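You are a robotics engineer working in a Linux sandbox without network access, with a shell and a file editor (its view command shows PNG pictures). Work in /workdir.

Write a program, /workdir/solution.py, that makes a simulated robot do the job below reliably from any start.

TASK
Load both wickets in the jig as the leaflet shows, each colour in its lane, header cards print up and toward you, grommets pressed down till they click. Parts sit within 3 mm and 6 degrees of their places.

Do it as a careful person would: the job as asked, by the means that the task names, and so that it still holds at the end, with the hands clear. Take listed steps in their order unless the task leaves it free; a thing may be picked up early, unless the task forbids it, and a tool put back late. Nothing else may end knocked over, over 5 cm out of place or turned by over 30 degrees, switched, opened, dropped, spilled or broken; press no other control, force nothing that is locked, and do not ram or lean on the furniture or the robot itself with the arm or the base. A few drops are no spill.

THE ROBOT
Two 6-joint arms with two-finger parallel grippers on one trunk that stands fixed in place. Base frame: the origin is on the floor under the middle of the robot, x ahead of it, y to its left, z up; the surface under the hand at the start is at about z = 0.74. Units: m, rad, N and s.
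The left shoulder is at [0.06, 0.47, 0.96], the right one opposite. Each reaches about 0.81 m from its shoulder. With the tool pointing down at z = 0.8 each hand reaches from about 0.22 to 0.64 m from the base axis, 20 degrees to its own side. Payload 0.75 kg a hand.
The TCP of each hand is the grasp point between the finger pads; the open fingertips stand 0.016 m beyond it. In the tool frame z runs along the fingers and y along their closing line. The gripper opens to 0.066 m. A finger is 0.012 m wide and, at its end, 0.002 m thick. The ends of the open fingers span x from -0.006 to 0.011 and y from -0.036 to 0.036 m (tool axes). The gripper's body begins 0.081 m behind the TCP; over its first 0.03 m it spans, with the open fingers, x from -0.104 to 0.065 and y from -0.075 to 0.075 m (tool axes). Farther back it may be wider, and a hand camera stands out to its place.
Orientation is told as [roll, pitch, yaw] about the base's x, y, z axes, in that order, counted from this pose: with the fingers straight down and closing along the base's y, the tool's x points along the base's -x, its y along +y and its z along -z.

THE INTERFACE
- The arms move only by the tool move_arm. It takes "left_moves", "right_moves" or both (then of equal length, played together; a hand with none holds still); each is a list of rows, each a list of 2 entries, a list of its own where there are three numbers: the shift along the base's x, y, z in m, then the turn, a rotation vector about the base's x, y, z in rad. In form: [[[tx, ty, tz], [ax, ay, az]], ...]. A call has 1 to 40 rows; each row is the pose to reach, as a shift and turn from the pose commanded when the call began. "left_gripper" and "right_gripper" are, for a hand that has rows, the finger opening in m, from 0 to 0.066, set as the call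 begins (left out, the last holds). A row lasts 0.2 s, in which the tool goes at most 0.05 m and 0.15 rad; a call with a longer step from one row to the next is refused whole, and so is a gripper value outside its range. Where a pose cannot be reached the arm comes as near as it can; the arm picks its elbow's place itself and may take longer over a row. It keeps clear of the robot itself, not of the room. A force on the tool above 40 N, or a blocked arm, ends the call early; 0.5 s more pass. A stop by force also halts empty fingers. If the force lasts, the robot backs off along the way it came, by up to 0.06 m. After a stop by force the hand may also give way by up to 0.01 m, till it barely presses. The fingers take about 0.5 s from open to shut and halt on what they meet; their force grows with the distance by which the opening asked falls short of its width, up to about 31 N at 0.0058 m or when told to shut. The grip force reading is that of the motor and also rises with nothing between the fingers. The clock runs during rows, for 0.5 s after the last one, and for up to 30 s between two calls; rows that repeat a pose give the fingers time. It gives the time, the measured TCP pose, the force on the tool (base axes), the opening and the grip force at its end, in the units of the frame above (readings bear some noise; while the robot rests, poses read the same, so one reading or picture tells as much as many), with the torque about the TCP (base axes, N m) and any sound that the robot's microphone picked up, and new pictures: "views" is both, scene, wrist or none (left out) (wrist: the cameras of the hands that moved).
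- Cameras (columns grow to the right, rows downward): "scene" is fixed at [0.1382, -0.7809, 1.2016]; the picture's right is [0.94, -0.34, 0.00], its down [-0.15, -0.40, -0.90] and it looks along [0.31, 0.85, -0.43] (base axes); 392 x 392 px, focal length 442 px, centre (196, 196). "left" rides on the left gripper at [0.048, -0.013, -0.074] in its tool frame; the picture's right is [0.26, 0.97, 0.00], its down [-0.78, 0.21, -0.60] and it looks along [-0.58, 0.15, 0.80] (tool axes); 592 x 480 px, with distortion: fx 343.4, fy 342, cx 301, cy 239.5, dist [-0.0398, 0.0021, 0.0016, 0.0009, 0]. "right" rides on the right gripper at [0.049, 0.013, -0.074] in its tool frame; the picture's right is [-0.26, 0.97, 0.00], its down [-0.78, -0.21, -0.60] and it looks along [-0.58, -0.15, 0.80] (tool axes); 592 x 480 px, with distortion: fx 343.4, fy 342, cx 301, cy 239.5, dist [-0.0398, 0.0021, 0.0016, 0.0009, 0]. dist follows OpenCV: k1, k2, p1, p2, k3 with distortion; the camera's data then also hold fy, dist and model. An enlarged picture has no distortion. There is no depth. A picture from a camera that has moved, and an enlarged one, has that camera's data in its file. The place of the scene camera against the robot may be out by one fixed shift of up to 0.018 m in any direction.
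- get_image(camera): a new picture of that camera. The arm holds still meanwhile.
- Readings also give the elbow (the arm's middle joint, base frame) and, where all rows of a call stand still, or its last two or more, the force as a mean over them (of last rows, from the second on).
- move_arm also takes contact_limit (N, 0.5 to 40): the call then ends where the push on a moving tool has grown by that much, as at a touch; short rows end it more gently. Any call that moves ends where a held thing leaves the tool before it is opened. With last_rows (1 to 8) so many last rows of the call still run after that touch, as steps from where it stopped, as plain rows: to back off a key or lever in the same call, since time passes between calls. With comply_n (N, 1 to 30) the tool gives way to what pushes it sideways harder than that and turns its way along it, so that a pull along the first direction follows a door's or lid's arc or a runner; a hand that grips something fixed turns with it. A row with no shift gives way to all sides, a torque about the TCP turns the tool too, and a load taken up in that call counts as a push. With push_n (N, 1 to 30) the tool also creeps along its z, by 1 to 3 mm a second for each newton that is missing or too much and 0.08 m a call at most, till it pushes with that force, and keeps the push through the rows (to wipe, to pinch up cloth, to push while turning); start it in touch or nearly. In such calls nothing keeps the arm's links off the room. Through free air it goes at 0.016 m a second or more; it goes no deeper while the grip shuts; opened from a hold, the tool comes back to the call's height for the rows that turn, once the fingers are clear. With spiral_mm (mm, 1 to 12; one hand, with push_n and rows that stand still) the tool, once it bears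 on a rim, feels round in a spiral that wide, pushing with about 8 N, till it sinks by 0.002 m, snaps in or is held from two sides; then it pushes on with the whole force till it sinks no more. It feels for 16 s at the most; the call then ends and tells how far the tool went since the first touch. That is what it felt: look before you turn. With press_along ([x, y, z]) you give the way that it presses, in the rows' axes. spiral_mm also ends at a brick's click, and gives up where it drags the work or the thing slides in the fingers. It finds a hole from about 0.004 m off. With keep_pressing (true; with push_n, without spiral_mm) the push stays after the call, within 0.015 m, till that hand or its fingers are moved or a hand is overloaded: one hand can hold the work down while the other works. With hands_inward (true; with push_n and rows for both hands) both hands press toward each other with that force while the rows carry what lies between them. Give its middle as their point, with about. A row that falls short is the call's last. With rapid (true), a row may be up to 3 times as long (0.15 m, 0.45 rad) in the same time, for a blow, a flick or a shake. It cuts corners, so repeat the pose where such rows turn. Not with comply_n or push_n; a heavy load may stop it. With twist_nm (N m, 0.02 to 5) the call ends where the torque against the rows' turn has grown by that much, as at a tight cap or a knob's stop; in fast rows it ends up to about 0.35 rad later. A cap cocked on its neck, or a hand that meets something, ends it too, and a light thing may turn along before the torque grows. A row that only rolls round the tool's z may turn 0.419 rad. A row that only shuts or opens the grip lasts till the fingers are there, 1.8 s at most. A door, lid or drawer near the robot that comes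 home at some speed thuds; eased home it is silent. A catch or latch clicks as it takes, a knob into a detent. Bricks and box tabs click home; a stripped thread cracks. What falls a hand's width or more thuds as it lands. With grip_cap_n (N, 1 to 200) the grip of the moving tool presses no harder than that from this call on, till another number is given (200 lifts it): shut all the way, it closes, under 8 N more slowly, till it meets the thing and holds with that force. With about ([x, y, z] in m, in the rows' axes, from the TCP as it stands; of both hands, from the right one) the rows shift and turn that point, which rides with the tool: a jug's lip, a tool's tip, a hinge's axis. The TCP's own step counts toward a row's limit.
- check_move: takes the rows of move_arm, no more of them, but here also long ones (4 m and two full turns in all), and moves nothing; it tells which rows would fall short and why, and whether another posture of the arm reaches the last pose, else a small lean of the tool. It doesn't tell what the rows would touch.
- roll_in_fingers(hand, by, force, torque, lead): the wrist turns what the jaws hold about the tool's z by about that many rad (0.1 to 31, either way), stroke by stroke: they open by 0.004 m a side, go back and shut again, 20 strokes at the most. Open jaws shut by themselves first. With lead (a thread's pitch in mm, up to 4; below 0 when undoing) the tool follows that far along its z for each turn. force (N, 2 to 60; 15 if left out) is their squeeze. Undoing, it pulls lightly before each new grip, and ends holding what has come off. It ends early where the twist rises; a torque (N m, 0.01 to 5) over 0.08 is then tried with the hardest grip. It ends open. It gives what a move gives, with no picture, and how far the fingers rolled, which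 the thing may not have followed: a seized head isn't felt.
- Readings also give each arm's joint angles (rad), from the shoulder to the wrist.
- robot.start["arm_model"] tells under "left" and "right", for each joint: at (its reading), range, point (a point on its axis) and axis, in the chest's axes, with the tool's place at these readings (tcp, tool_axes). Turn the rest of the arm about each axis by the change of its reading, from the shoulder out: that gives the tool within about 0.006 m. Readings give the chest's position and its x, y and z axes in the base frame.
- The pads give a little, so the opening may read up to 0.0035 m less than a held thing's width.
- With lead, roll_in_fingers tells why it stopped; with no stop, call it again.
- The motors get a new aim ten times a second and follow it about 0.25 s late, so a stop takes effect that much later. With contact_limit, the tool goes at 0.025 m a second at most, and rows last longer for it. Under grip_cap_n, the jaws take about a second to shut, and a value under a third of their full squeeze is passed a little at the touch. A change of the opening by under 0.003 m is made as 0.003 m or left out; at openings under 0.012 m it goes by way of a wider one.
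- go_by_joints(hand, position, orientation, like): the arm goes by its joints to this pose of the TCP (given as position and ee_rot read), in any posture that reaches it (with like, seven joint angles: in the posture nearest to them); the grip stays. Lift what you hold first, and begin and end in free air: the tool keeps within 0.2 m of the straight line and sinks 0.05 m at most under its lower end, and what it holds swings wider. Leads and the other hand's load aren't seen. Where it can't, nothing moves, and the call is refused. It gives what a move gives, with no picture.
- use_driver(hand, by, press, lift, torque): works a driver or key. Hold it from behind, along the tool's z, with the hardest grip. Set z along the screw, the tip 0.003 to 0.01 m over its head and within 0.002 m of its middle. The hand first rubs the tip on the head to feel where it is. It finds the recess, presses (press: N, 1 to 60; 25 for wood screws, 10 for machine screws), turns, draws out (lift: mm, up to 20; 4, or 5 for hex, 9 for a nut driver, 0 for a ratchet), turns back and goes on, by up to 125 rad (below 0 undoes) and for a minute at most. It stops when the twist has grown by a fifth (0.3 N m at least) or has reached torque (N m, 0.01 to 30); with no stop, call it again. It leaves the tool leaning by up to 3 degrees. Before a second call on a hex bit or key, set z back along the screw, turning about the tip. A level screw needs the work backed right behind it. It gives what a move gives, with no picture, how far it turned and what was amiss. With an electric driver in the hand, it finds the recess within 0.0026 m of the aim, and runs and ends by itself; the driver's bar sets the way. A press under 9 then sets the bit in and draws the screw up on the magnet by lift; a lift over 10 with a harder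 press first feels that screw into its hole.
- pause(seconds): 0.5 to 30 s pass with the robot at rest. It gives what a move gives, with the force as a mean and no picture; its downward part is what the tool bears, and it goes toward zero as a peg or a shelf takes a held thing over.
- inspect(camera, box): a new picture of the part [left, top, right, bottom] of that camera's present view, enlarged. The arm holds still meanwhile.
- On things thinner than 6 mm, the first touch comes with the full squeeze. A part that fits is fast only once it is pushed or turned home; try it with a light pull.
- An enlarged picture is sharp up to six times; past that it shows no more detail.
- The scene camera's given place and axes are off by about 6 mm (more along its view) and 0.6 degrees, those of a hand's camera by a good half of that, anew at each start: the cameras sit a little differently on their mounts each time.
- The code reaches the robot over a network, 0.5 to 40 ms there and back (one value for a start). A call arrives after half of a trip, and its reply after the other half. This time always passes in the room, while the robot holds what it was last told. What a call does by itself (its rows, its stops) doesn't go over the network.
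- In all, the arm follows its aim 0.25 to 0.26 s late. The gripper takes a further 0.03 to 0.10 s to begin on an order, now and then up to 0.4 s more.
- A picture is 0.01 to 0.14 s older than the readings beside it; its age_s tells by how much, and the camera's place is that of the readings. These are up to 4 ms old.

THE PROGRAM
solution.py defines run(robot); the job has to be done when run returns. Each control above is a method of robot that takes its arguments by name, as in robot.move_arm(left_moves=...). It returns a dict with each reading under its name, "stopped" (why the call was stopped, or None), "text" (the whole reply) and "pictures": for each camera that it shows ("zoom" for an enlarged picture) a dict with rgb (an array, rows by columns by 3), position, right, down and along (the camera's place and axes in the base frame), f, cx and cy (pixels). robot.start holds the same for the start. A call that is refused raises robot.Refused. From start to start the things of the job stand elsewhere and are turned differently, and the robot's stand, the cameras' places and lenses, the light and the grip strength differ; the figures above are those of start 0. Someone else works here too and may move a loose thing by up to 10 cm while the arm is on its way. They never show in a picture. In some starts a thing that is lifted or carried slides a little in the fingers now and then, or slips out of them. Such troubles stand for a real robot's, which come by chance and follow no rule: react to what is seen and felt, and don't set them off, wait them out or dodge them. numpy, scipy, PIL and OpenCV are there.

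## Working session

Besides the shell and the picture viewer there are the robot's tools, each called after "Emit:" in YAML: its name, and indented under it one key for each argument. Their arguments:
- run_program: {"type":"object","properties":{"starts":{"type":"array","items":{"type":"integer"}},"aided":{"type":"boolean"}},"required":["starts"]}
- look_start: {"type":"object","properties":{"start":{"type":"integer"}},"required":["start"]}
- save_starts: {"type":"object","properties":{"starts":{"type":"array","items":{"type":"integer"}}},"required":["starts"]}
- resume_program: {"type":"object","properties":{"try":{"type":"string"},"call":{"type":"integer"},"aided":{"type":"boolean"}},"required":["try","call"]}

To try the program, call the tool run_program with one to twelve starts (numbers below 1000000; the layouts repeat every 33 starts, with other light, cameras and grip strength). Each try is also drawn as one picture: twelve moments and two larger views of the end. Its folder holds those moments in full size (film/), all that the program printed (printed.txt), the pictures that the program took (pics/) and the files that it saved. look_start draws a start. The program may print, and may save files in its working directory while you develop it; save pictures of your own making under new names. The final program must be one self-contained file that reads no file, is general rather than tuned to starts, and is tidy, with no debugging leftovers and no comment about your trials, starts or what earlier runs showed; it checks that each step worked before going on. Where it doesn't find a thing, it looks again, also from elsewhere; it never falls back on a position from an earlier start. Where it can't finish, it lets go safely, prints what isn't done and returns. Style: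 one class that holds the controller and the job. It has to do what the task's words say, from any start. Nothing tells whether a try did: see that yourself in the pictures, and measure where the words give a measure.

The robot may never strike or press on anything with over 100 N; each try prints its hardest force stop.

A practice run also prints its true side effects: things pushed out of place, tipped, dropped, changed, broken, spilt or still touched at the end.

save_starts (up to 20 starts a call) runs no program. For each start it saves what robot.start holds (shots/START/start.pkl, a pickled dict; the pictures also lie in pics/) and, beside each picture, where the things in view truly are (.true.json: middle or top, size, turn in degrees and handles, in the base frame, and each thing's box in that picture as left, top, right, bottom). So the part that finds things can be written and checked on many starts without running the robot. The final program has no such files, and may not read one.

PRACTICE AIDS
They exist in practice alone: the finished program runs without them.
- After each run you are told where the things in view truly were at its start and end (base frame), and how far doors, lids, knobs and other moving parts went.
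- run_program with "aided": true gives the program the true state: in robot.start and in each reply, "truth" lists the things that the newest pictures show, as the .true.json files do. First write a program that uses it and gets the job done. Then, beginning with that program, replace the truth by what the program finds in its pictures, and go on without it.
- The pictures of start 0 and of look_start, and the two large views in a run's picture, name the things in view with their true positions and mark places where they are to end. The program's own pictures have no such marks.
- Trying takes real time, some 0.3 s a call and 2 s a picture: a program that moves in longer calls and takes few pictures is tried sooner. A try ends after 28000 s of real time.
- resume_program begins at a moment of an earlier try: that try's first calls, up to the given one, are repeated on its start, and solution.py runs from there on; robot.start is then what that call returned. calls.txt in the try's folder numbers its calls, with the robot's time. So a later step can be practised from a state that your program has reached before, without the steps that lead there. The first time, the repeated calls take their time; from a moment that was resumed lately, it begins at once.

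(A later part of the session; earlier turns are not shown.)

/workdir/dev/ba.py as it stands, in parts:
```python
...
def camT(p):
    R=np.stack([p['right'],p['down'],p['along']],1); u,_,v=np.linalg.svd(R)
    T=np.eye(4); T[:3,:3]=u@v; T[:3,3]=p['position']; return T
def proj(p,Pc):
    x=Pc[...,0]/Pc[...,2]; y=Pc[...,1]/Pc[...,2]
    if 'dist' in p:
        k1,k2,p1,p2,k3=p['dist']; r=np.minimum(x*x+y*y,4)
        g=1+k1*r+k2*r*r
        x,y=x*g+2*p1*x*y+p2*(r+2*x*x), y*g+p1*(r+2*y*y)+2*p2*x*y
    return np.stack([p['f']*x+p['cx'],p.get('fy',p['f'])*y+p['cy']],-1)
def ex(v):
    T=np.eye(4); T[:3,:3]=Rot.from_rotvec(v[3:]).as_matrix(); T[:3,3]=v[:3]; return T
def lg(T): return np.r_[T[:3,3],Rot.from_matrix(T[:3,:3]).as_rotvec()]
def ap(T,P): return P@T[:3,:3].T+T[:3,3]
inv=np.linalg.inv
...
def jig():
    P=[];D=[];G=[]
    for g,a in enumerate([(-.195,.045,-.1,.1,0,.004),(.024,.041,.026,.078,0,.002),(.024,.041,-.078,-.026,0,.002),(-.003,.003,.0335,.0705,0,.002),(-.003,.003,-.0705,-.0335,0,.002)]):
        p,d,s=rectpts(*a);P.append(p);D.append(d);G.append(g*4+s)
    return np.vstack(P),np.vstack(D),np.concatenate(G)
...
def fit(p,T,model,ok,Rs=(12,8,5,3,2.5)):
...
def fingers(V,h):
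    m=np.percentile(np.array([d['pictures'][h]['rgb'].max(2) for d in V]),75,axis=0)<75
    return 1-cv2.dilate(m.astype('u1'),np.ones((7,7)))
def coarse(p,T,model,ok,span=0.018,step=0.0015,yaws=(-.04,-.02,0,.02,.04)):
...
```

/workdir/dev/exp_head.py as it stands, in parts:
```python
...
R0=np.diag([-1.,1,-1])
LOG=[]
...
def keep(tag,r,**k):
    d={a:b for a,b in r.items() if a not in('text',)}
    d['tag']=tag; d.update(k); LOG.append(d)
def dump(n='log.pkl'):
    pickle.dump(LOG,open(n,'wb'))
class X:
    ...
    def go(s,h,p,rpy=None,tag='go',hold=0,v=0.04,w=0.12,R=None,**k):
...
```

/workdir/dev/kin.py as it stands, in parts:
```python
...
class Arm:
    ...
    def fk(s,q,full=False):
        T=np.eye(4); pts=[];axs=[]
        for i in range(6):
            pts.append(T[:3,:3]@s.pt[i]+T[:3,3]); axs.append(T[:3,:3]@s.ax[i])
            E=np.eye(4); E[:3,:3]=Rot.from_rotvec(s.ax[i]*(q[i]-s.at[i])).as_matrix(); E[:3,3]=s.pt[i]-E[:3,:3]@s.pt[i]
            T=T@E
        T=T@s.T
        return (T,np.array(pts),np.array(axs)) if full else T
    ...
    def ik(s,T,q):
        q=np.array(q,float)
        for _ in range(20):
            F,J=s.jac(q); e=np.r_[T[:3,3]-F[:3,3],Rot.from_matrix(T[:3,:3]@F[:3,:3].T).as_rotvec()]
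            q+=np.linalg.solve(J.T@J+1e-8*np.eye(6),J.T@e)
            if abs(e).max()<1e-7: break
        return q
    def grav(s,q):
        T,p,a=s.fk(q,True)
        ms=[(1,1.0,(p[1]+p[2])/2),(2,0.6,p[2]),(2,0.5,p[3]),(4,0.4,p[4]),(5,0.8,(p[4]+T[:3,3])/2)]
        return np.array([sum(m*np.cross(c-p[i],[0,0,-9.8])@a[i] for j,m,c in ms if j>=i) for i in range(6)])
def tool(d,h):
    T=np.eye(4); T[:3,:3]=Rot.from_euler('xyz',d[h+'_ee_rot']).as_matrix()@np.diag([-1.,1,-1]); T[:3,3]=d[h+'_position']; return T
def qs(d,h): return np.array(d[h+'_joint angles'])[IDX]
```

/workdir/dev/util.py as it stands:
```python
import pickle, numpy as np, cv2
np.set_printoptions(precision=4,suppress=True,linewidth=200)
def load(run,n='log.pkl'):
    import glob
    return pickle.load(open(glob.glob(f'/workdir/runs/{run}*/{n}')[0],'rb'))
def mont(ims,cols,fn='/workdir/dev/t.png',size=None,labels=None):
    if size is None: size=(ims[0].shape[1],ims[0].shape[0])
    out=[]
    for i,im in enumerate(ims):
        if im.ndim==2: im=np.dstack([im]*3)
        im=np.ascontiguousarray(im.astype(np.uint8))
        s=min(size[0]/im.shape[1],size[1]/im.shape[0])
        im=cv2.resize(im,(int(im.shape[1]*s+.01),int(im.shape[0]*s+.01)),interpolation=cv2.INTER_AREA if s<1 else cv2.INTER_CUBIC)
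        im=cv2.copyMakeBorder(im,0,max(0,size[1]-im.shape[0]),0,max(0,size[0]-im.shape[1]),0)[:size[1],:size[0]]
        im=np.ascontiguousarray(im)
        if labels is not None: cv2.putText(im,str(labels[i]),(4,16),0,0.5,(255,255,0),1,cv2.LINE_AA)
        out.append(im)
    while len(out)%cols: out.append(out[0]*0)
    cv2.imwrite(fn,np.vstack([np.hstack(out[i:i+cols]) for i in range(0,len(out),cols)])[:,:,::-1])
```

View /workdir/dev/m_right.png

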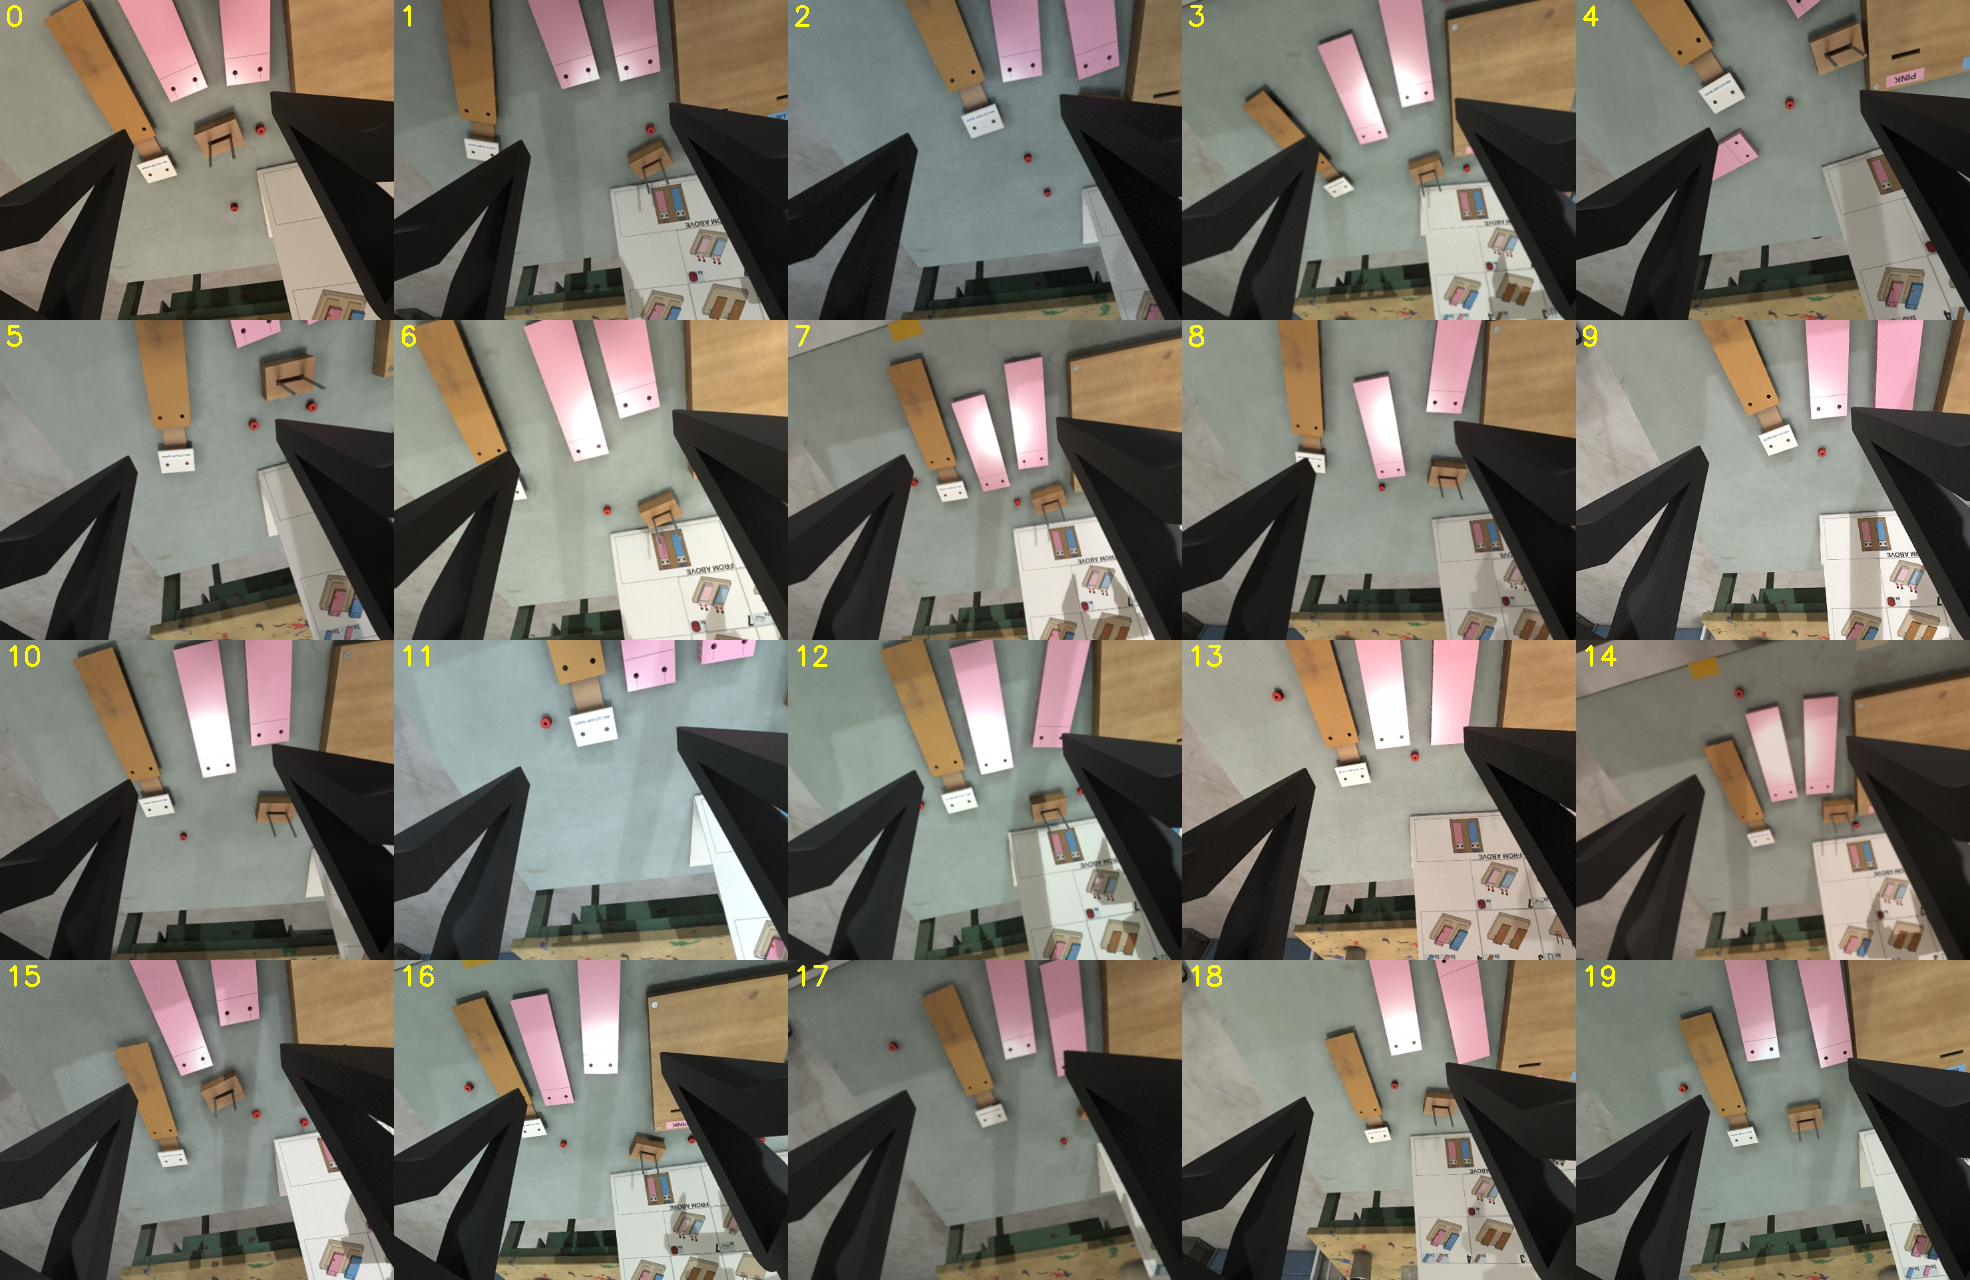

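```bash
cd /workdir; cat dev/exp_head.py > solution.py; cat >> solution.py <<'E'
def run(robot):
    x=X(robot); t=time.time()
    T=robot.start['truth']; T=T['things'] if isinstance(T,dict) else T
    ys=[o['centre'][1] for o in T if o['name']=='backing card']; yj=np.mean(ys)
    rng=np.random.default_rng(1)
    x.go('right',[0.25,-0.50,1.05]); x.go('left',[0.25,0.50,1.05])
    for h,s in(('left',1),('right',-1)):
        for p,rpy in [([0.27,0.55,1.05],[0,20,0]),([0.42,0.55,1.05],[0,15,0]),([0.42,0.33,1.05],[0,15,0]),([0.27,0.33,1.05],[0,20,0]),([0.27,0.11,1.05],[0,20,0]),([0.38,0.11,1.05],[0,10,0])]:
            x.go(h,[p[0],s*p[1],p[2]],rpy,tag='survey',hold=1,views='wrist')
        x.go(h,[0.30,s*0.1,1.0],[0,0,0])
        n=0
        while n<24:
            pitch=rng.uniform(-40,15); yaw=rng.uniform(-70,30)*s; roll=rng.uniform(-25,10)*s
            R=Rot.from_euler('xyz',np.radians([roll,pitch,yaw])).as_matrix()
            look=R@np.array([0.58,0.15*s,-0.8]); dist=rng.uniform(0.2,0.3)
            p=np.array([0.41,yj,0.765])-look*dist-R@np.array([-0.048,-0.013*s,0.074])
            w=p+R@[0,0,0.2]-[0.06,0.47*s,0.96]
            if p[2]<0.87 or np.linalg.norm(w)>0.59 or p[0]<0.22 or p[0]>0.45: continue
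            n+=1
            x.go(h,p,R=R,tag='view',hold=1,views='wrist')
        x.go(h,[0.30,s*0.2,1.0],[0,0,0])
        x.go(h,[0.25,s*0.50,1.05],[0,0,0])
    print('t',time.time()-t)
    dump()
E
```

```text
(no output)
```

Emit:
run_program:
  starts: [2,6,9,14]
  aided: true

```text
start 2: the program ran to its end; ended at 123 s after 68 calls; force stops 0; side effects: none; picture: runs/007_start2/film.png
truly, at the start (base frame, m): wire wicket middle [0.487, 0.237, 0.786], turned -90.0 degrees; backing card middle [0.342, 0.458, 0.756], turned -87.0 degrees; blue bag wad middle [0.585, 0.117, 0.747], turned 178.0 degrees; blue bag wad middle [0.282, 0.279, 0.747], turned -68.0 degrees; header card middle [0.494, 0.467, 0.756], turned -87.0 degrees; backing card middle [0.323, -0.245, 0.756], turned -81.0 degrees; pink bag wad middle [0.343, -0.061, 0.747], turned -81.0 degrees; pink bag wad middle [0.328, -0.15, 0.747], turned -91.0 degrees; header card middle [0.473, -0.221, 0.756], turned -81.0 degrees; rubber grommet middle [0.609, 0.344, 0.746], turned 58.0 degrees; rubber grommet middle [0.658, -0.13, 0.746], turned -102.0 degrees; rubber grommet middle [0.565, -0.159, 0.746], turned 129.0 degrees; card rest middle [0.37, -0.237, 0.747], turned -81.0 degrees; wire holder middle [0.487, 0.237, 0.753], turned -90.0 degrees; wire holder middle [0.493, -0.043, 0.753], turned -104.0 degrees; card rest middle [0.389, 0.461, 0.747], turned -87.0 degrees
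truly, at the end (base frame, m): wire wicket middle [0.487, 0.237, 0.786], turned -90.0 degrees; backing card middle [0.342, 0.458, 0.756], turned -87.0 degrees; blue bag wad middle [0.585, 0.117, 0.747], turned 178.0 degrees; blue bag wad middle [0.282, 0.279, 0.747], turned -68.0 degrees; header card middle [0.494, 0.467, 0.756], turned -87.0 degrees; backing card middle [0.323, -0.245, 0.756], turned -81.0 degrees; pink bag wad middle [0.343, -0.061, 0.747], turned -81.0 degrees; pink bag wad middle [0.328, -0.15, 0.747], turned -91.0 degrees; header card middle [0.473, -0.221, 0.756], turned -81.0 degrees; rubber grommet middle [0.609, 0.344, 0.746], turned 58.0 degrees; rubber grommet middle [0.464, 0.317, 0.746], turned -11.0 degrees; card rest middle [0.389, 0.461, 0.747], turned -87.0 degrees; card rest middle [0.37, -0.237, 0.747], turned -81.0 degrees
t 73.55223870277405

start 6: the program ran to its end; ended at 125 s after 68 calls; force stops 0; side effects: none; picture: runs/007_start6/film.png
truly, at the start (base frame, m): wire wicket middle [0.497, 0.269, 0.786], turned -93.0 degrees; backing card middle [0.348, 0.445, 0.756], turned -90.0 degrees; blue bag wad middle [0.291, 0.265, 0.747], turned -105.0 degrees; blue bag wad middle [0.309, 0.369, 0.747], turned -91.0 degrees; header card middle [0.5, 0.445, 0.756], turned -90.0 degrees; wire wicket middle [0.589, -0.057, 0.786], turned -72.0 degrees; backing card middle [0.329, -0.29, 0.756], turned -95.0 degrees; pink bag wad middle [0.31, -0.072, 0.747], turned -87.0 degrees; pink bag wad middle [0.362, -0.151, 0.747], turned -89.0 degrees; header card middle [0.48, -0.303, 0.756], turned -95.0 degrees; rubber grommet middle [0.398, 0.561, 0.746], turned 32.0 degrees; rubber grommet middle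 [0.489, 0.5, 0.746], turned 27.0 degrees; rubber grommet middle [0.595, 0.126, 0.746], turned 128.0 degrees; rubber grommet middle [0.574, -0.15, 0.746], turned -122.0 degrees; card rest middle [0.376, -0.294, 0.747], turned -95.0 degrees; wire holder middle [0.497, 0.269, 0.753], turned -93.0 degrees
truly, at the end (base frame, m): wire wicket middle [0.497, 0.269, 0.786], turned -93.0 degrees; backing card middle [0.348, 0.445, 0.756], turned -90.0 degrees; blue bag wad middle [0.291, 0.265, 0.747], turned -105.0 degrees; blue bag wad middle [0.309, 0.369, 0.747], turned -91.0 degrees; header card middle [0.5, 0.445, 0.756], turned -90.0 degrees; wire wicket middle [0.589, -0.057, 0.786], turned -72.0 degrees; backing card middle [0.329, -0.29, 0.756], turned -95.0 degrees; pink bag wad middle [0.31, -0.072, 0.747], turned -87.0 degrees; pink bag wad middle [0.362, -0.151, 0.747], turned -89.0 degrees; header card middle [0.48, -0.303, 0.756], turned -95.0 degrees; rubber grommet middle [0.595, 0.126, 0.746], turned 128.0 degrees; card rest middle [0.395, 0.445, 0.747], turned -90.0 degrees; card rest middle [0.376, -0.294, 0.747], turned -95.0 degrees
t 73.14939045906067

start 9: the program ran to its end; ended at 128 s after 68 calls; force stops 0; side effects: none; picture: runs/007_start9/film.png
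truly, at the start (base frame, m): wire wicket middle [0.5, 0.193, 0.786], turned -87.0 degrees; backing card middle [0.43, 0.306, 0.756], turned -90.0 degrees; blue bag wad middle [0.398, 0.115, 0.747], turned -90.0 degrees; blue bag wad middle [0.359, 0.206, 0.747], turned -100.0 degrees; header card middle [0.582, 0.305, 0.756], turned -90.0 degrees; wire wicket middle [0.538, -0.209, 0.786], turned -71.0 degrees; backing card middle [0.354, -0.44, 0.756], turned -76.0 degrees; pink bag wad middle [0.389, -0.22, 0.747], turned 93.0 degrees; pink bag wad middle [0.379, -0.314, 0.747], turned -91.0 degrees; header card middle [0.501, -0.402, 0.756], turned -76.0 degrees; rubber grommet middle [0.618, 0.088, 0.746], turned 9.0 degrees; rubber grommet middle [0.546, 0.061, 0.746], turned -8.0 degrees; rubber grommet middle [0.539, -0.329, 0.746], turned 75.0 degrees; card rest middle [0.4, -0.428, 0.747], turned -76.0 degrees; wire holder middle [0.538, -0.209, 0.753], turned -71.0 degrees; wire holder middle [0.5, 0.193, 0.753], turned -87.0 degrees
truly, at the end (base frame, m): backing card middle [0.43, 0.306, 0.756], turned -90.0 degrees; blue bag wad middle [0.398, 0.115, 0.747], turned -90.0 degrees; blue bag wad middle [0.359, 0.206, 0.747], turned -100.0 degrees; header card middle [0.582, 0.305, 0.756], turned -90.0 degrees; wire wicket middle [0.538, -0.209, 0.786], turned -71.0 degrees; backing card middle [0.354, -0.44, 0.756], turned -76.0 degrees; pink bag wad middle [0.389, -0.22, 0.747], turned 93.0 degrees; pink bag wad middle [0.379, -0.314, 0.747], turned -91.0 degrees; header card middle [0.501, -0.402, 0.756], turned -76.0 degrees; rubber grommet middle [0.539, -0.329, 0.746], turned 75.0 degrees; rubber grommet middle [0.603, -0.208, 0.746], turned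 121.0 degrees; card rest middle [0.4, -0.428, 0.747], turned -76.0 degrees; card rest middle [0.477, 0.306, 0.747], turned -90.0 degrees
t 73.02179169654846

start 14: the program ran to its end; ended at 119 s after 68 calls; force stops 0; side effects: none; picture: runs/007_start14/film.png
truly, at the start (base frame, m): wire wicket middle [0.579, 0.366, 0.786], turned -99.0 degrees; backing card middle [0.406, 0.481, 0.756], turned -99.0 degrees; blue bag wad middle [0.403, 0.305, 0.747], turned -91.0 degrees; blue bag wad middle [0.38, 0.386, 0.747], turned -85.0 degrees; header card middle [0.556, 0.458, 0.756], turned -99.0 degrees; wire wicket middle [0.56, 0.009, 0.786], turned -96.0 degrees; backing card middle [0.452, -0.184, 0.756], turned -86.0 degrees; pink bag wad middle [0.415, -0.012, 0.747], turned -97.0 degrees; pink bag wad middle [0.414, -0.098, 0.747], turned -89.0 degrees; header card middle [0.604, -0.174, 0.756], turned -86.0 degrees; rubber grommet middle [0.525, 0.312, 0.746], turned 92.0 degrees; rubber grommet middle [0.289, -0.128, 0.746], turned 59.0 degrees; rubber grommet middle [0.619, 0.05, 0.746], turned 1.0 degrees; wire holder middle [0.56, 0.009, 0.753], turned -96.0 degrees; wire holder middle [0.579, 0.366, 0.753], turned -99.0 degrees; card rest middle [0.452, 0.474, 0.747], turned -99.0 degrees
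truly, at the end (base frame, m): wire wicket middle [0.579, 0.366, 0.786], turned -99.0 degrees; backing card middle [0.406, 0.481, 0.756], turned -99.0 degrees; blue bag wad middle [0.403, 0.305, 0.747], turned -91.0 degrees; blue bag wad middle [0.38, 0.386, 0.747], turned -85.0 degrees; header card middle [0.556, 0.458, 0.756], turned -99.0 degrees; wire wicket middle [0.56, 0.009, 0.786], turned -96.0 degrees; backing card middle [0.452, -0.184, 0.756], turned -86.0 degrees; pink bag wad middle [0.415, -0.012, 0.747], turned -97.0 degrees; pink bag wad middle [0.414, -0.098, 0.747], turned -89.0 degrees; header card middle [0.604, -0.174, 0.756], turned -86.0 degrees; rubber grommet middle [0.525, 0.312, 0.746], turned 92.0 degrees; rubber grommet middle [0.539, 0.581, 0.746], turned -11.0 degrees; rubber grommet middle [0.619, 0.05, 0.746], turned 1.0 degrees; card rest middle [0.452, 0.474, 0.747], turned -99.0 degrees
t 72.29275894165039
```

```bash
cd /workdir/dev; python3 -c "
from util import *
L=load('007_start2')
ims=[d['pictures'][d['hand']]['rgb'] for d in L if d['tag']=='survey']
mont(ims,4,size=(444,360))
"
cat > a5.py <<'E'
from kin import *
import sys
for run in ['007_start2','007_start6','007_start9','007_start14']:
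  L=load(run)
  for h in('left','right'):
    A=Arm(L[0],h)
    I=[i for i,d in enumerate(L) if d['tag']=='view' and d['hand']==h]
    E=[];S=[];G=[]
    for i in I:
        d=L[i]; Tc=np.eye(4); Tc[:3,:3]=d['cR']@np.diag([-1.,1,-1]); Tc[:3,3]=d['cp']
        q=A.ik(tool(d,h),qs(d,h)); qc=A.ik(Tc,q)
        dq=qs(d,h)-qs(L[i-1],h)
        E.append(qc-q); S.append(np.where(abs(dq)>.08,np.sign(dq),0)); G.append(A.grav(q))
    E,S,G=map(np.array,(E,S,G)); o=[]
    for j in range(6):
        m=S[:,j]!=0; X=np.c_[np.ones(m.sum()),S[m,j]]; c=np.linalg.lstsq(X,E[m,j],rcond=None)[0]
        o.append('%5.1f %4.1f (%.1f)'%(c[0]*1e3,c[1]*1e3,(E[m,j]-X@c).std()*1e3))
    print(run,h[0],' | '.join(o))
E
python3 a5.py
```

```text
007_start2 l  -0.9 -0.3 (1.9) |  -3.5  9.7 (6.0) |   4.2  6.3 (4.2) |   0.0  1.9 (4.3) | -18.9  3.5 (4.4) |   1.8  2.0 (6.6)
007_start2 r   1.7 -1.4 (2.3) | -20.1 11.1 (5.7) |  12.4  5.2 (8.0) |   0.6  4.9 (3.7) | -20.1  3.5 (5.8) |   2.3  6.0 (4.2)
007_start6 l  -0.4 -2.1 (1.5) |  -5.7 10.0 (5.8) |   0.5  4.7 (5.8) |   2.0 -0.9 (4.4) | -11.7  3.6 (4.4) |   1.1 -0.1 (4.8)
007_start6 r   0.1 -0.0 (2.0) | -17.2 11.4 (3.9) |   9.8  3.0 (6.5) |   0.1  4.0 (3.3) | -19.3  2.1 (4.8) |   1.1  3.9 (5.7)
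007_start9 l   0.9 -0.9 (2.1) |  -8.0 12.3 (4.2) |   0.2  4.6 (7.2) |  -1.3  3.3 (3.4) | -16.5  2.1 (5.8) |   4.9  4.2 (5.8)
007_start9 r   2.8 -0.3 (3.3) | -11.9  9.6 (8.3) |   1.5  8.7 (7.8) |  -1.0  3.5 (4.3) | -11.0  4.8 (4.0) |  -0.4  0.7 (5.1)
007_start14 l  -0.1  2.0 (3.1) |  -2.9  9.5 (4.2) |   0.6  5.7 (5.1) |   0.3  3.0 (3.7) | -15.8  2.3 (4.9) |   1.7  3.7 (5.9)
007_start14 r   2.5 -1.3 (2.5) |  -6.8 11.1 (9.4) |  -5.2  4.7 (13.2) |  -2.8  3.7 (3.5) | -15.6 -1.5 (9.1) |   6.7  2.9 (5.1)
```

View /workdir/dev/t.png

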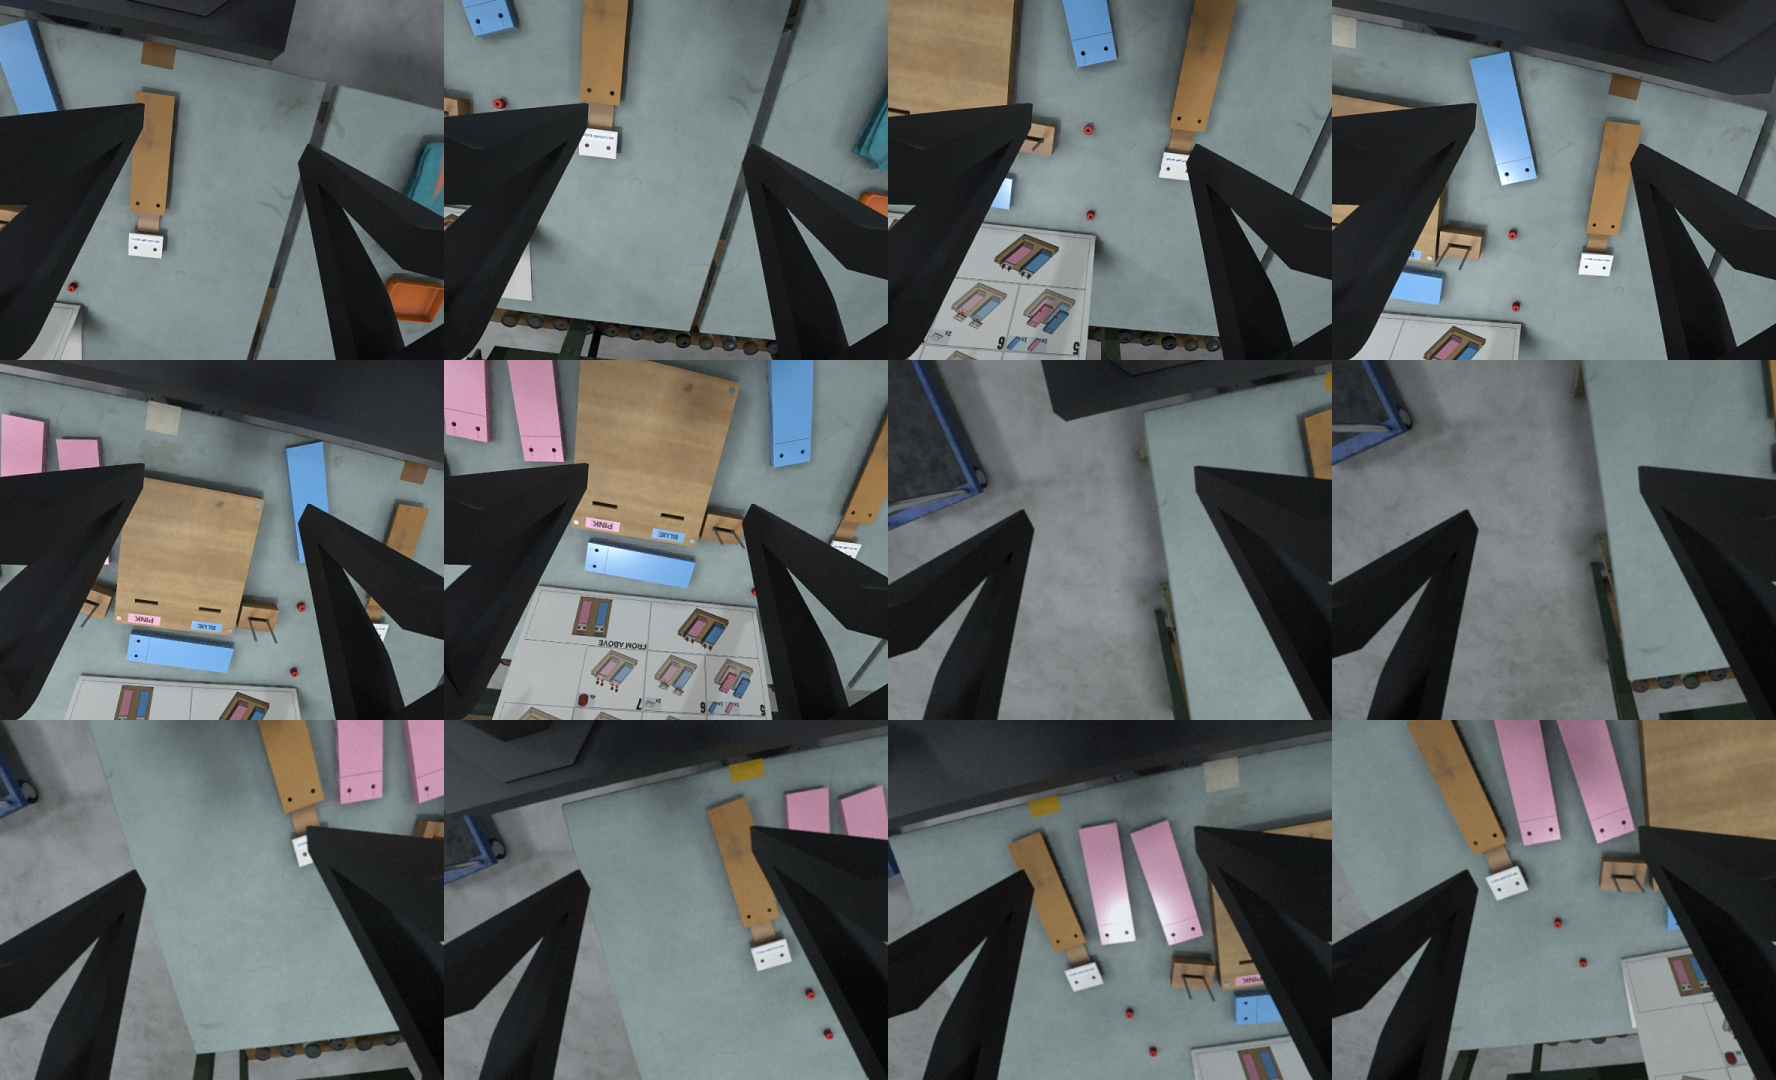

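```bash
cd /workdir/dev; cat > a6.py <<'E'
from kin import *
import sys
M=jig()
for run,j0 in [('007_start2',(0.485,0.10)),('007_start6',(0.47,0.09)),('007_start9',(0.49,-0.05)),('007_start14',(0.52,0.15))]:
  L=load(run)
  for h in('left','right'):
    A=Arm(L[0],h)
    I=[i for i,d in enumerate(L) if d['tag']=='view' and d['hand']==h]; V=[L[i] for i in I]
    ok=fingers(V,h); J=np.eye(4); J[:3,3]=[*j0,0.764]
    Js=[]
    for d in V[:5]:
        p=d['pictures'][h]; T=coarse(p,inv(camT(p))@J,tuple(a[::2] for a in M),ok,span=.06,step=.003); Js.append((camT(p)@T)[:3,3])
    J[:3,3]=np.median(Js,0); D=[]
    for i,d in zip(I,V):
        p=d['pictures'][h]; T=coarse(p,inv(camT(p))@J,M,ok)
        T,s,(m,tg,n)=fit(p,T,M,ok,(8,6,4,3,2.5))
        if np.median(abs(s.fun))<.2 and m.sum()>150:
            q=A.ik(tool(d,h),qs(d,h))
            D.append(dict(T=T,q=q,qr=qs(d,h),dq=np.sign(qs(d,h)-qs(L[i-1],h)),g=A.grav(q),mount=inv(tool(d,h))@camT(p),C=camT(p),m=m,tg=tg,n=n,i=i))
    e=np.array([np.r_[(d['C']@d['T'])[:3,3],np.degrees(Rot.from_matrix((d['C']@d['T'])[:3,:3]).as_rotvec())] for d in D])
    print(run,h,len(D),np.median(e,0),e.std(0))
    pickle.dump(D,open(f'fit_{run}_{h}.pkl','wb'))
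E
python3 a6.py
cat > a7.py <<'E'
from kin import *
for run in ['007_start2','007_start6','007_start9','007_start14']:
  L=load(run)
  for h in('left','right'):
    A=Arm(L[0],h); D=pickle.load(open(f'fit_{run}_{h}.pkl','rb'))
    J0=np.eye(4); J0[:3,3]=np.median([(d['C']@d['T'])[:3,3] for d in D],0); J0[2,3]=.764
    mt=D[0]['mount']
    for use,src in[((1,0,0),'tool'),((1,0,0),'pic'),((1,0,0),'q'),((1,1,0),'pic'),((1,1,1),'pic')]:
        for d in D: d['qq']={'tool':d['q'],'pic':A.ik(d['C']@inv(mt),d['q']),'q':d['qr']}[src]
        def cam(x,d):
            dq=x[12:18]*use[0]+x[18:24]*(d['g']-[0,10,4.2,0,0,0])*use[1]*.3+x[24:30]*d['dq']*use[2]
            return A.fk(d['qq']+dq)@mt@ex(x[6:12])
        W=np.array([2000,2000,2000,600,600,600])
        def f(x):
            J=J0@ex(x[:6]*[1,1,1,0,0,1]); r=[lg(d['T']@inv(J)@cam(x,d)) for d in D]
            r=[lg(inv(J)@cam(x,d)@d['T'])*W for d in D]
            return np.r_[np.concatenate(r),x[:6]/.03,x[6:9]/.004,x[9:12]/.008,x[12:]/.03]
        s=least_squares(f,np.zeros(30),x_scale=1e-3,loss='soft_l1',f_scale=2,max_nfev=12)
        r=s.fun[:len(D)*6].reshape(-1,6)/W
        print(run,h[0],use,src,(np.median(abs(r),0)*1480).round(2),*(((J0@ex(s.x[:6]))[:3,3].round(4),(s.x[5:]*1000).round(1).tolist()) if use[2] else ()))
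E
python3 a7.py
```

```text
007_start2 left 24 [ 0.4797  0.1039  0.7649 -0.1561 -0.6251  2.3994] [0.002  0.0018 0.0014 0.7381 0.3651 0.1583]
007_start2 right 20 [ 0.4848  0.0896  0.7665 -0.7225 -0.7316 -2.4946] [0.0028 0.0012 0.0019 0.4124 0.3606 0.1268]
007_start6 left 22 [ 0.4739  0.1039  0.7692 -1.3137  0.7159  2.906 ] [0.0063 0.0022 0.0036 0.1493 1.1146 0.396 ]
007_start6 right 21 [ 0.4811  0.096   0.7745 -0.5737 -1.6654 -0.0857] [0.0056 0.0017 0.0044 0.345  1.4008 0.2899]
007_start9 left 7 [ 0.5237 -0.0392  0.7649  1.1192  3.5601 -0.0913] [0.0114 0.0051 0.0052 1.1049 1.476  0.8812]
007_start9 right 7 [ 0.5248 -0.0653  0.7639  2.1295  1.5348 -6.3168] [0.0072 0.0033 0.0035 0.3556 0.4756 0.3673]
007_start14 left 17 [ 0.529   0.145   0.7694  0.5608 -1.4598 -0.8304] [0.0023 0.0041 0.0024 0.4804 0.2392 0.3151]
007_start14 right 4 [ 0.5311  0.1424  0.7704 -0.5357 -0.7757 -1.5412] [0.0029 0.0013 0.0035 0.5633 0.2835 0.1543]
007_start2 l (1, 0, 0) tool [0.27 0.23 0.14 0.95 1.11 1.12]
007_start2 l (1, 0, 0) pic [0.13 0.14 0.08 0.36 1.   0.39]
007_start2 l (1, 0, 0) q [0.32 0.4  0.47 0.84 1.1  0.92]
007_start2 l (1, 1, 0) pic [0.11 0.1  0.08 0.35 0.75 0.33]
007_start2 l (1, 1, 1) pic [0.11 0.11 0.11 0.4  0.62 0.31] [0.4757 0.1004 0.7652] [-1.4, 0.3, 1.6, -2.7, -1.7, 1.3, 4.3, -4.3, 0.4, 5.2, 9.7, 8.4, -49.7, -0.0, -0.3, 0.1, -14.4, 0.7, -0.0, 0.0, -0.1, -0.1, -0.1, -0.1, 0.1]
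007_start2 r (1, 0, 0) tool [0.24 0.26 0.23 0.93 1.39 0.88]
007_start2 r (1, 0, 0) pic [0.17 0.21 0.26 0.54 1.1  0.71]
007_start2 r (1, 0, 0) q [0.44 0.25 0.61 0.92 1.53 1.13]
007_start2 r (1, 1, 0) pic [0.18 0.18 0.26 0.6  1.06 0.63]
007_start2 r (1, 1, 1) pic [0.17 0.21 0.26 0.45 0.98 0.67] [0.4799 0.1012 0.7642] [-3.2, 1.2, -0.4, 1.6, 1.4, 7.9, 1.8, -4.4, 5.8, -8.6, 18.6, 5.8, -44.8, -0.0, -0.8, 7.9, -5.9, -6.0, 0.0, 0.1, 0.1, -0.1, -0.2, -0.2, 0.0]
007_start6 l (1, 0, 0) tool [0.24 0.16 0.19 1.65 0.97 1.14]
007_start6 l (1, 0, 0) pic [0.26 0.22 0.29 1.42 0.69 0.33]
007_start6 l (1, 0, 0) q [0.31 0.38 0.51 0.99 0.71 0.86]
007_start6 l (1, 1, 0) pic [0.26 0.16 0.18 0.76 0.79 0.34]
007_start6 l (1, 1, 1) pic [0.24 0.15 0.17 0.7  0.75 0.68] [0.4782 0.1035 0.7642] [5.7, -0.6, -0.6, 4.3, 3.8, -6.4, -2.3, 7.1, 4.1, 5.6, -33.7, 6.2, -24.0, -0.0, -0.2, -2.5, 7.0, 3.8, -0.0, -0.0, -0.1, 0.1, 0.0, 0.3, 0.4]
007_start6 r (1, 0, 0) tool [0.54 0.43 0.49 1.03 2.26 1.1 ]
007_start6 r (1, 0, 0) pic [0.51 0.41 0.39 0.78 2.22 0.82]
007_start6 r (1, 0, 0) q [0.76 0.46 0.76 1.16 2.42 1.37]
007_start6 r (1, 1, 0) pic [0.48 0.43 0.39 0.58 2.05 0.71]
007_start6 r (1, 1, 1) pic [0.49 0.38 0.39 0.88 2.16 1.06] [0.4789 0.1012 0.767 ] [4.2, 0.6, 0.7, 4.7, 7.8, -0.1, -1.5, -7.7, 7.6, -7.8, 26.8, 4.4, -14.8, 0.0, 1.4, -0.5, -21.8, -1.6, 0.0, -0.4, -0.2, -0.2, -0.6, -0.3, 0.2]
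007_start9 l (1, 0, 0) tool [ 5.38  3.43  3.05  2.31 36.42 11.12]
007_start9 l (1, 0, 0) pic [ 5.54  4.66  3.29  1.47 32.46 10.05]
007_start9 l (1, 0, 0) q [ 5.89  2.93  2.64  2.1  38.12 13.26]
007_start9 l (1, 1, 0) pic [ 5.49  3.35  4.96  4.15 26.69  9.33]
007_start9 l (1, 1, 1) pic [1.26 2.8  3.99 6.09 8.11 5.41] [ 0.5318 -0.0429  0.7879] [7.8, 1.3, -0.9, -7.0, -10.2, 25.1, 1.8, 10.2, -6.0, -4.3, -28.7, -40.3, 16.1, -0.0, -17.8, -7.1, 2.3, 2.5, -0.0, 5.8, 2.3, 3.2, -10.8, -4.3, -1.2]
007_start9 r (1, 0, 0) tool [0.29 0.61 0.44 5.33 5.29 2.56]
007_start9 r (1, 0, 0) pic [0.42 0.83 0.69 4.16 5.17 2.35]
007_start9 r (1, 0, 0) q [0.24 0.66 1.13 4.83 6.38 1.89]
007_start9 r (1, 1, 0) pic [0.46 1.02 0.46 3.68 4.51 2.37]
007_start9 r (1, 1, 1) pic [0.31 0.32 0.08 4.47 4.6  1.07] [ 0.5243 -0.0537  0.761 ] [-24.5, 2.8, 0.6, 3.9, -2.9, 11.6, -24.4, 18.9, 2.2, 6.7, -46.0, 9.6, -27.7, 0.0, -0.7, -1.1, 1.3, -1.0, -0.0, -0.1, -2.2, -2.2, -0.3, -0.9, -0.7]
007_start14 l (1, 0, 0) tool [0.27 0.32 0.28 0.9  0.6  0.82]
007_start14 l (1, 0, 0) pic [0.35 0.2  0.23 1.03 0.74 0.37]
007_start14 l (1, 0, 0) q [0.56 0.25 0.5  1.31 1.12 0.94]
007_start14 l (1, 1, 0) pic [0.25 0.25 0.21 1.03 0.84 0.33]
007_start14 l (1, 1, 1) pic [0.32 0.24 0.25 0.95 0.67 0.39] [0.5246 0.1466 0.7652] [-4.6, 2.2, 0.3, 2.0, -3.8, 3.4, 2.4, -5.3, -1.6, -1.0, 30.5, 14.9, -5.2, -0.0, 0.5, -5.3, -0.4, 10.0, 0.0, -0.2, -0.1, 0.1, -0.2, -0.1, -0.2]
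007_start14 r (1, 0, 0) tool [0.18 0.06 0.23 1.02 0.48 0.72]
007_start14 r (1, 0, 0) pic [0.16 0.16 0.33 0.89 0.4  0.4 ]
007_start14 r (1, 0, 0) q [0.18 0.47 0.24 0.63 1.12 0.65]
007_start14 r (1, 1, 0) pic [0.15 0.15 0.31 0.65 0.52 0.35]
007_start14 r (1, 1, 1) pic [0.19 0.09 0.18 0.9  1.22 0.4 ] [0.5297 0.1545 0.7644] [1.6, 3.0, -1.1, 3.1, 6.8, 9.7, -6.6, -8.1, -2.9, 3.4, 17.7, -11.7, -25.9, -0.0, 2.0, 0.2, 0.2, -0.1, -0.0, -0.7, 0.9, 1.2, 1.0, -4.0, -0.1]
```

```bash
cd /workdir/dev; cat > a8.py <<'E'
from kin import *
P,Dd,G=jig(); N=np.cross(Dd,[0,0,1])
res=[]
for run,h in [('007_start2','left'),('007_start2','right'),('007_start6','left'),('007_start6','right'),('007_start14','left')]:
    L=load(run); A=Arm(L[0],h); D=pickle.load(open(f'fit_{run}_{h}.pkl','rb'))
    J0=np.eye(4); J0[:3,3]=np.median([(d['C']@d['T'])[:3,3] for d in D],0); J0[2,3]=.764
    mt=D[0]['mount']; p=L[D[0]['i']]['pictures'][h]
    for d in D: d['qq']=A.ik(d['C']@inv(mt),d['q'])
    def f(x,per=False):
        J=J0@ex(x[:6]*[1,1,1,0,0,1]); Q=P+N*x[24:44][G][:,None]; r=[]
        pp=dict(p); pp['f']=p['f']*(1+x[44]); pp['fy']=p['fy']*(1+x[44]); pp['cx']=p['cx']+x[45]*343; pp['cy']=p['cy']+x[46]*343
        pp['dist']=p['dist']+[x[47],0,0,0,0]
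        for d in D:
            C=A.fk(d['qq']+x[12:18]+x[18:24]*(d['g']-[0,10,4.2,0,0,0])*.3)@mt@ex(x[6:12])
            r.append(((proj(pp,ap(inv(C)@J,Q[d['m']]))-d['tg'])*d['n']).sum(1))
        if per: return r
        return np.r_[np.concatenate(r),x[:6]/.03,x[6:9]/.004,x[9:12]/.008,x[12:24]/.03,x[24:44]/.002,x[44:]/.02]
    s=least_squares(f,np.zeros(48),x_scale=1e-3,loss='soft_l1',f_scale=1,max_nfev=10)
    s=least_squares(f,s.x,x_scale=1e-3,loss='cauchy',f_scale=.3,max_nfev=15)
    print(run,h,(J0@ex(s.x[:6]))[:3,3],'med',np.round([np.median(abs(r)) for r in f(s.x,True)],2))
    print((s.x[24:44]*1000).round(2),'f,cx,cy,k1',s.x[44:],'grav',(s.x[18:24]*1000).round(1))
E
python3 a8.py
```

```text
007_start2 left [0.4761 0.1017 0.766 ] med [0.16 0.19 0.1  0.4  0.1  0.12 0.17 0.1  0.15 0.15 0.11 0.15 0.12 0.17 0.08 0.18 0.13 0.16 0.14 0.14 0.48 0.28 0.11 0.13]
[-0.19 -0.1  -0.06 -0.26  0.02 -0.13  0.08 -0.24 -0.07 -0.07 -0.03 -0.25 -0.11 -0.1  -0.36  0.53 -0.38  0.03  0.02  0.48] f,cx,cy,k1 [ 0.0004 -0.0017 -0.0006 -0.001 ] grav [ 0.  -0.1  1.4 -6.7 -6.4  0.2]
007_start2 right [0.4822 0.1021 0.7639] med [0.26 0.43 0.21 0.12 0.23 0.11 0.14 0.12 0.16 0.14 0.14 0.17 0.24 0.45 0.21 0.18 0.22 0.19 0.2  0.2 ]
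[ 0.17  0.35  0.41  0.76 -0.    0.31  0.66 -0.25  0.37  0.47  0.08 -0.4  -0.15 -0.57 -0.32  0.3  -0.04 -0.43 -0.4   0.35] f,cx,cy,k1 [-0.0018  0.     -0.0038 -0.0006] grav [-0.  -1.1 -2.9 -6.2  6.6  0. ]
007_start6 left [0.4786 0.104  0.7632] med [0.15 0.12 0.16 0.12 0.23 0.13 0.31 0.16 0.09 0.14 0.13 0.14 0.14 0.14 0.26 0.2  0.14 0.14 0.13 0.14 0.17 0.13]
[-0.03 -0.02 -0.03 -0.12  0.18  0.12  0.23 -0.07  0.09  0.27  0.07 -0.09 -0.08 -1.52 -0.51  0.24 -0.35 -1.41 -0.25  0.29] f,cx,cy,k1 [ 0.0027 -0.0018  0.0012 -0.0025] grav [ 0.  -0.9  1.  21.3  7.4  0.1]
007_start6 right [0.4781 0.1028 0.7635] med [0.14 0.15 0.19 0.15 0.16 0.13 0.12 0.1  0.21 0.23 0.14 0.26 0.13 0.16 0.16 0.13 0.13 0.14 0.37 0.13 0.19]
[-0.81 -0.15  0.02 -1.07 -0.29 -0.1   0.42 -0.01 -0.74  0.04  0.72 -0.07 -0.25 -1.66 -0.37  0.27 -0.94 -1.65  0.12  0.25] f,cx,cy,k1 [ 0.0031 -0.0027  0.0018  0.0009] grav [-0.   0.1 -2.6 -3.6  2.  -0. ]
007_start14 left [0.5257 0.1464 0.7662] med [0.2  0.17 0.18 0.13 0.12 0.15 0.17 0.11 0.16 0.14 0.12 0.13 0.34 0.14 0.12 0.11 0.13]
[ 0.21  0.18  0.27  0.59  0.07  0.42  0.48 -0.3   0.33  0.4  -0.05 -0.12 -0.1  -2.04 -0.05  0.39 -0.05 -2.04 -0.21  0.52] f,cx,cy,k1 [ 0.0008 -0.0018 -0.0005  0.0018] grav [ 0.   0.6 -4.3 -7.  14.7  0.1]
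```

```bash
cd /workdir
cat dev/exp_head.py > solution.py; sed -n '/^IDX/,$p' dev/kin.py >> solution.py; cat >> solution.py <<'E'
def run(robot):
    x=X(robot); t=time.time()
    x.go('right',[0.33,-0.40,1.0])
    h='left'; A=Arm(robot.start,h); rng=np.random.default_rng(0)
    for p,rpy in (([0.40,0.08,0.88],[0,-20,0]),([0.34,0.35,0.88],[0,0,0])):
        x.go(h,p,rpy,hold=2)
        T=np.eye(4); T[:3,:3]=x.cmd[h][1]@R0; T[:3,3]=x.cmd[h][0]
        q0=A.ik(T,qs(x.r,h))
        for i in range(60):
            amp=[0.05,0.025,0.012][i%3] if i<45 else 0.05
            q=q0+rng.uniform(-1,1,6)*amp*np.array([1,1,1,2,2,2]); F=A.fk(q)
            v=0.04 if i<45 else 0.005
            x.go(h,F[:3,3],R=F[:3,:3]@R0,tag='j',v=v,w=3*v); LOG[-1]['qc']=q
            x.go(h,F[:3,3],R=F[:3,:3]@R0,tag='j2',hold=2); LOG[-1]['qc']=q
        for i in range(4):
            keep('pause',robot.pause(seconds=5),qc=q)
    x.go('left',[0.30,0.50,1.05],[0,0,0])
    h='right'
    for rpy in ([0,0,0],[0,0,70]):
      for g in (0.066,0.014):
        x.go(h,[0.35,-0.25,0.86],rpy,hold=3,right_gripper=g)
        P=robot.start['pictures']['scene']; d=np.array([0.35,-0.25,0.98])-P['position']
        u=d@P['right']/(d@P['along'])*P['f']+P['cx']; v=d@P['down']/(d@P['along'])*P['f']+P['cy']
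        keep('shape',robot.inspect(camera='scene',box=[max(0,int(u-110)),max(0,int(v-120)),min(392,int(u+110)),int(v+100)]),r=x.r)
    dump()
E
```

```text
(no output)
```

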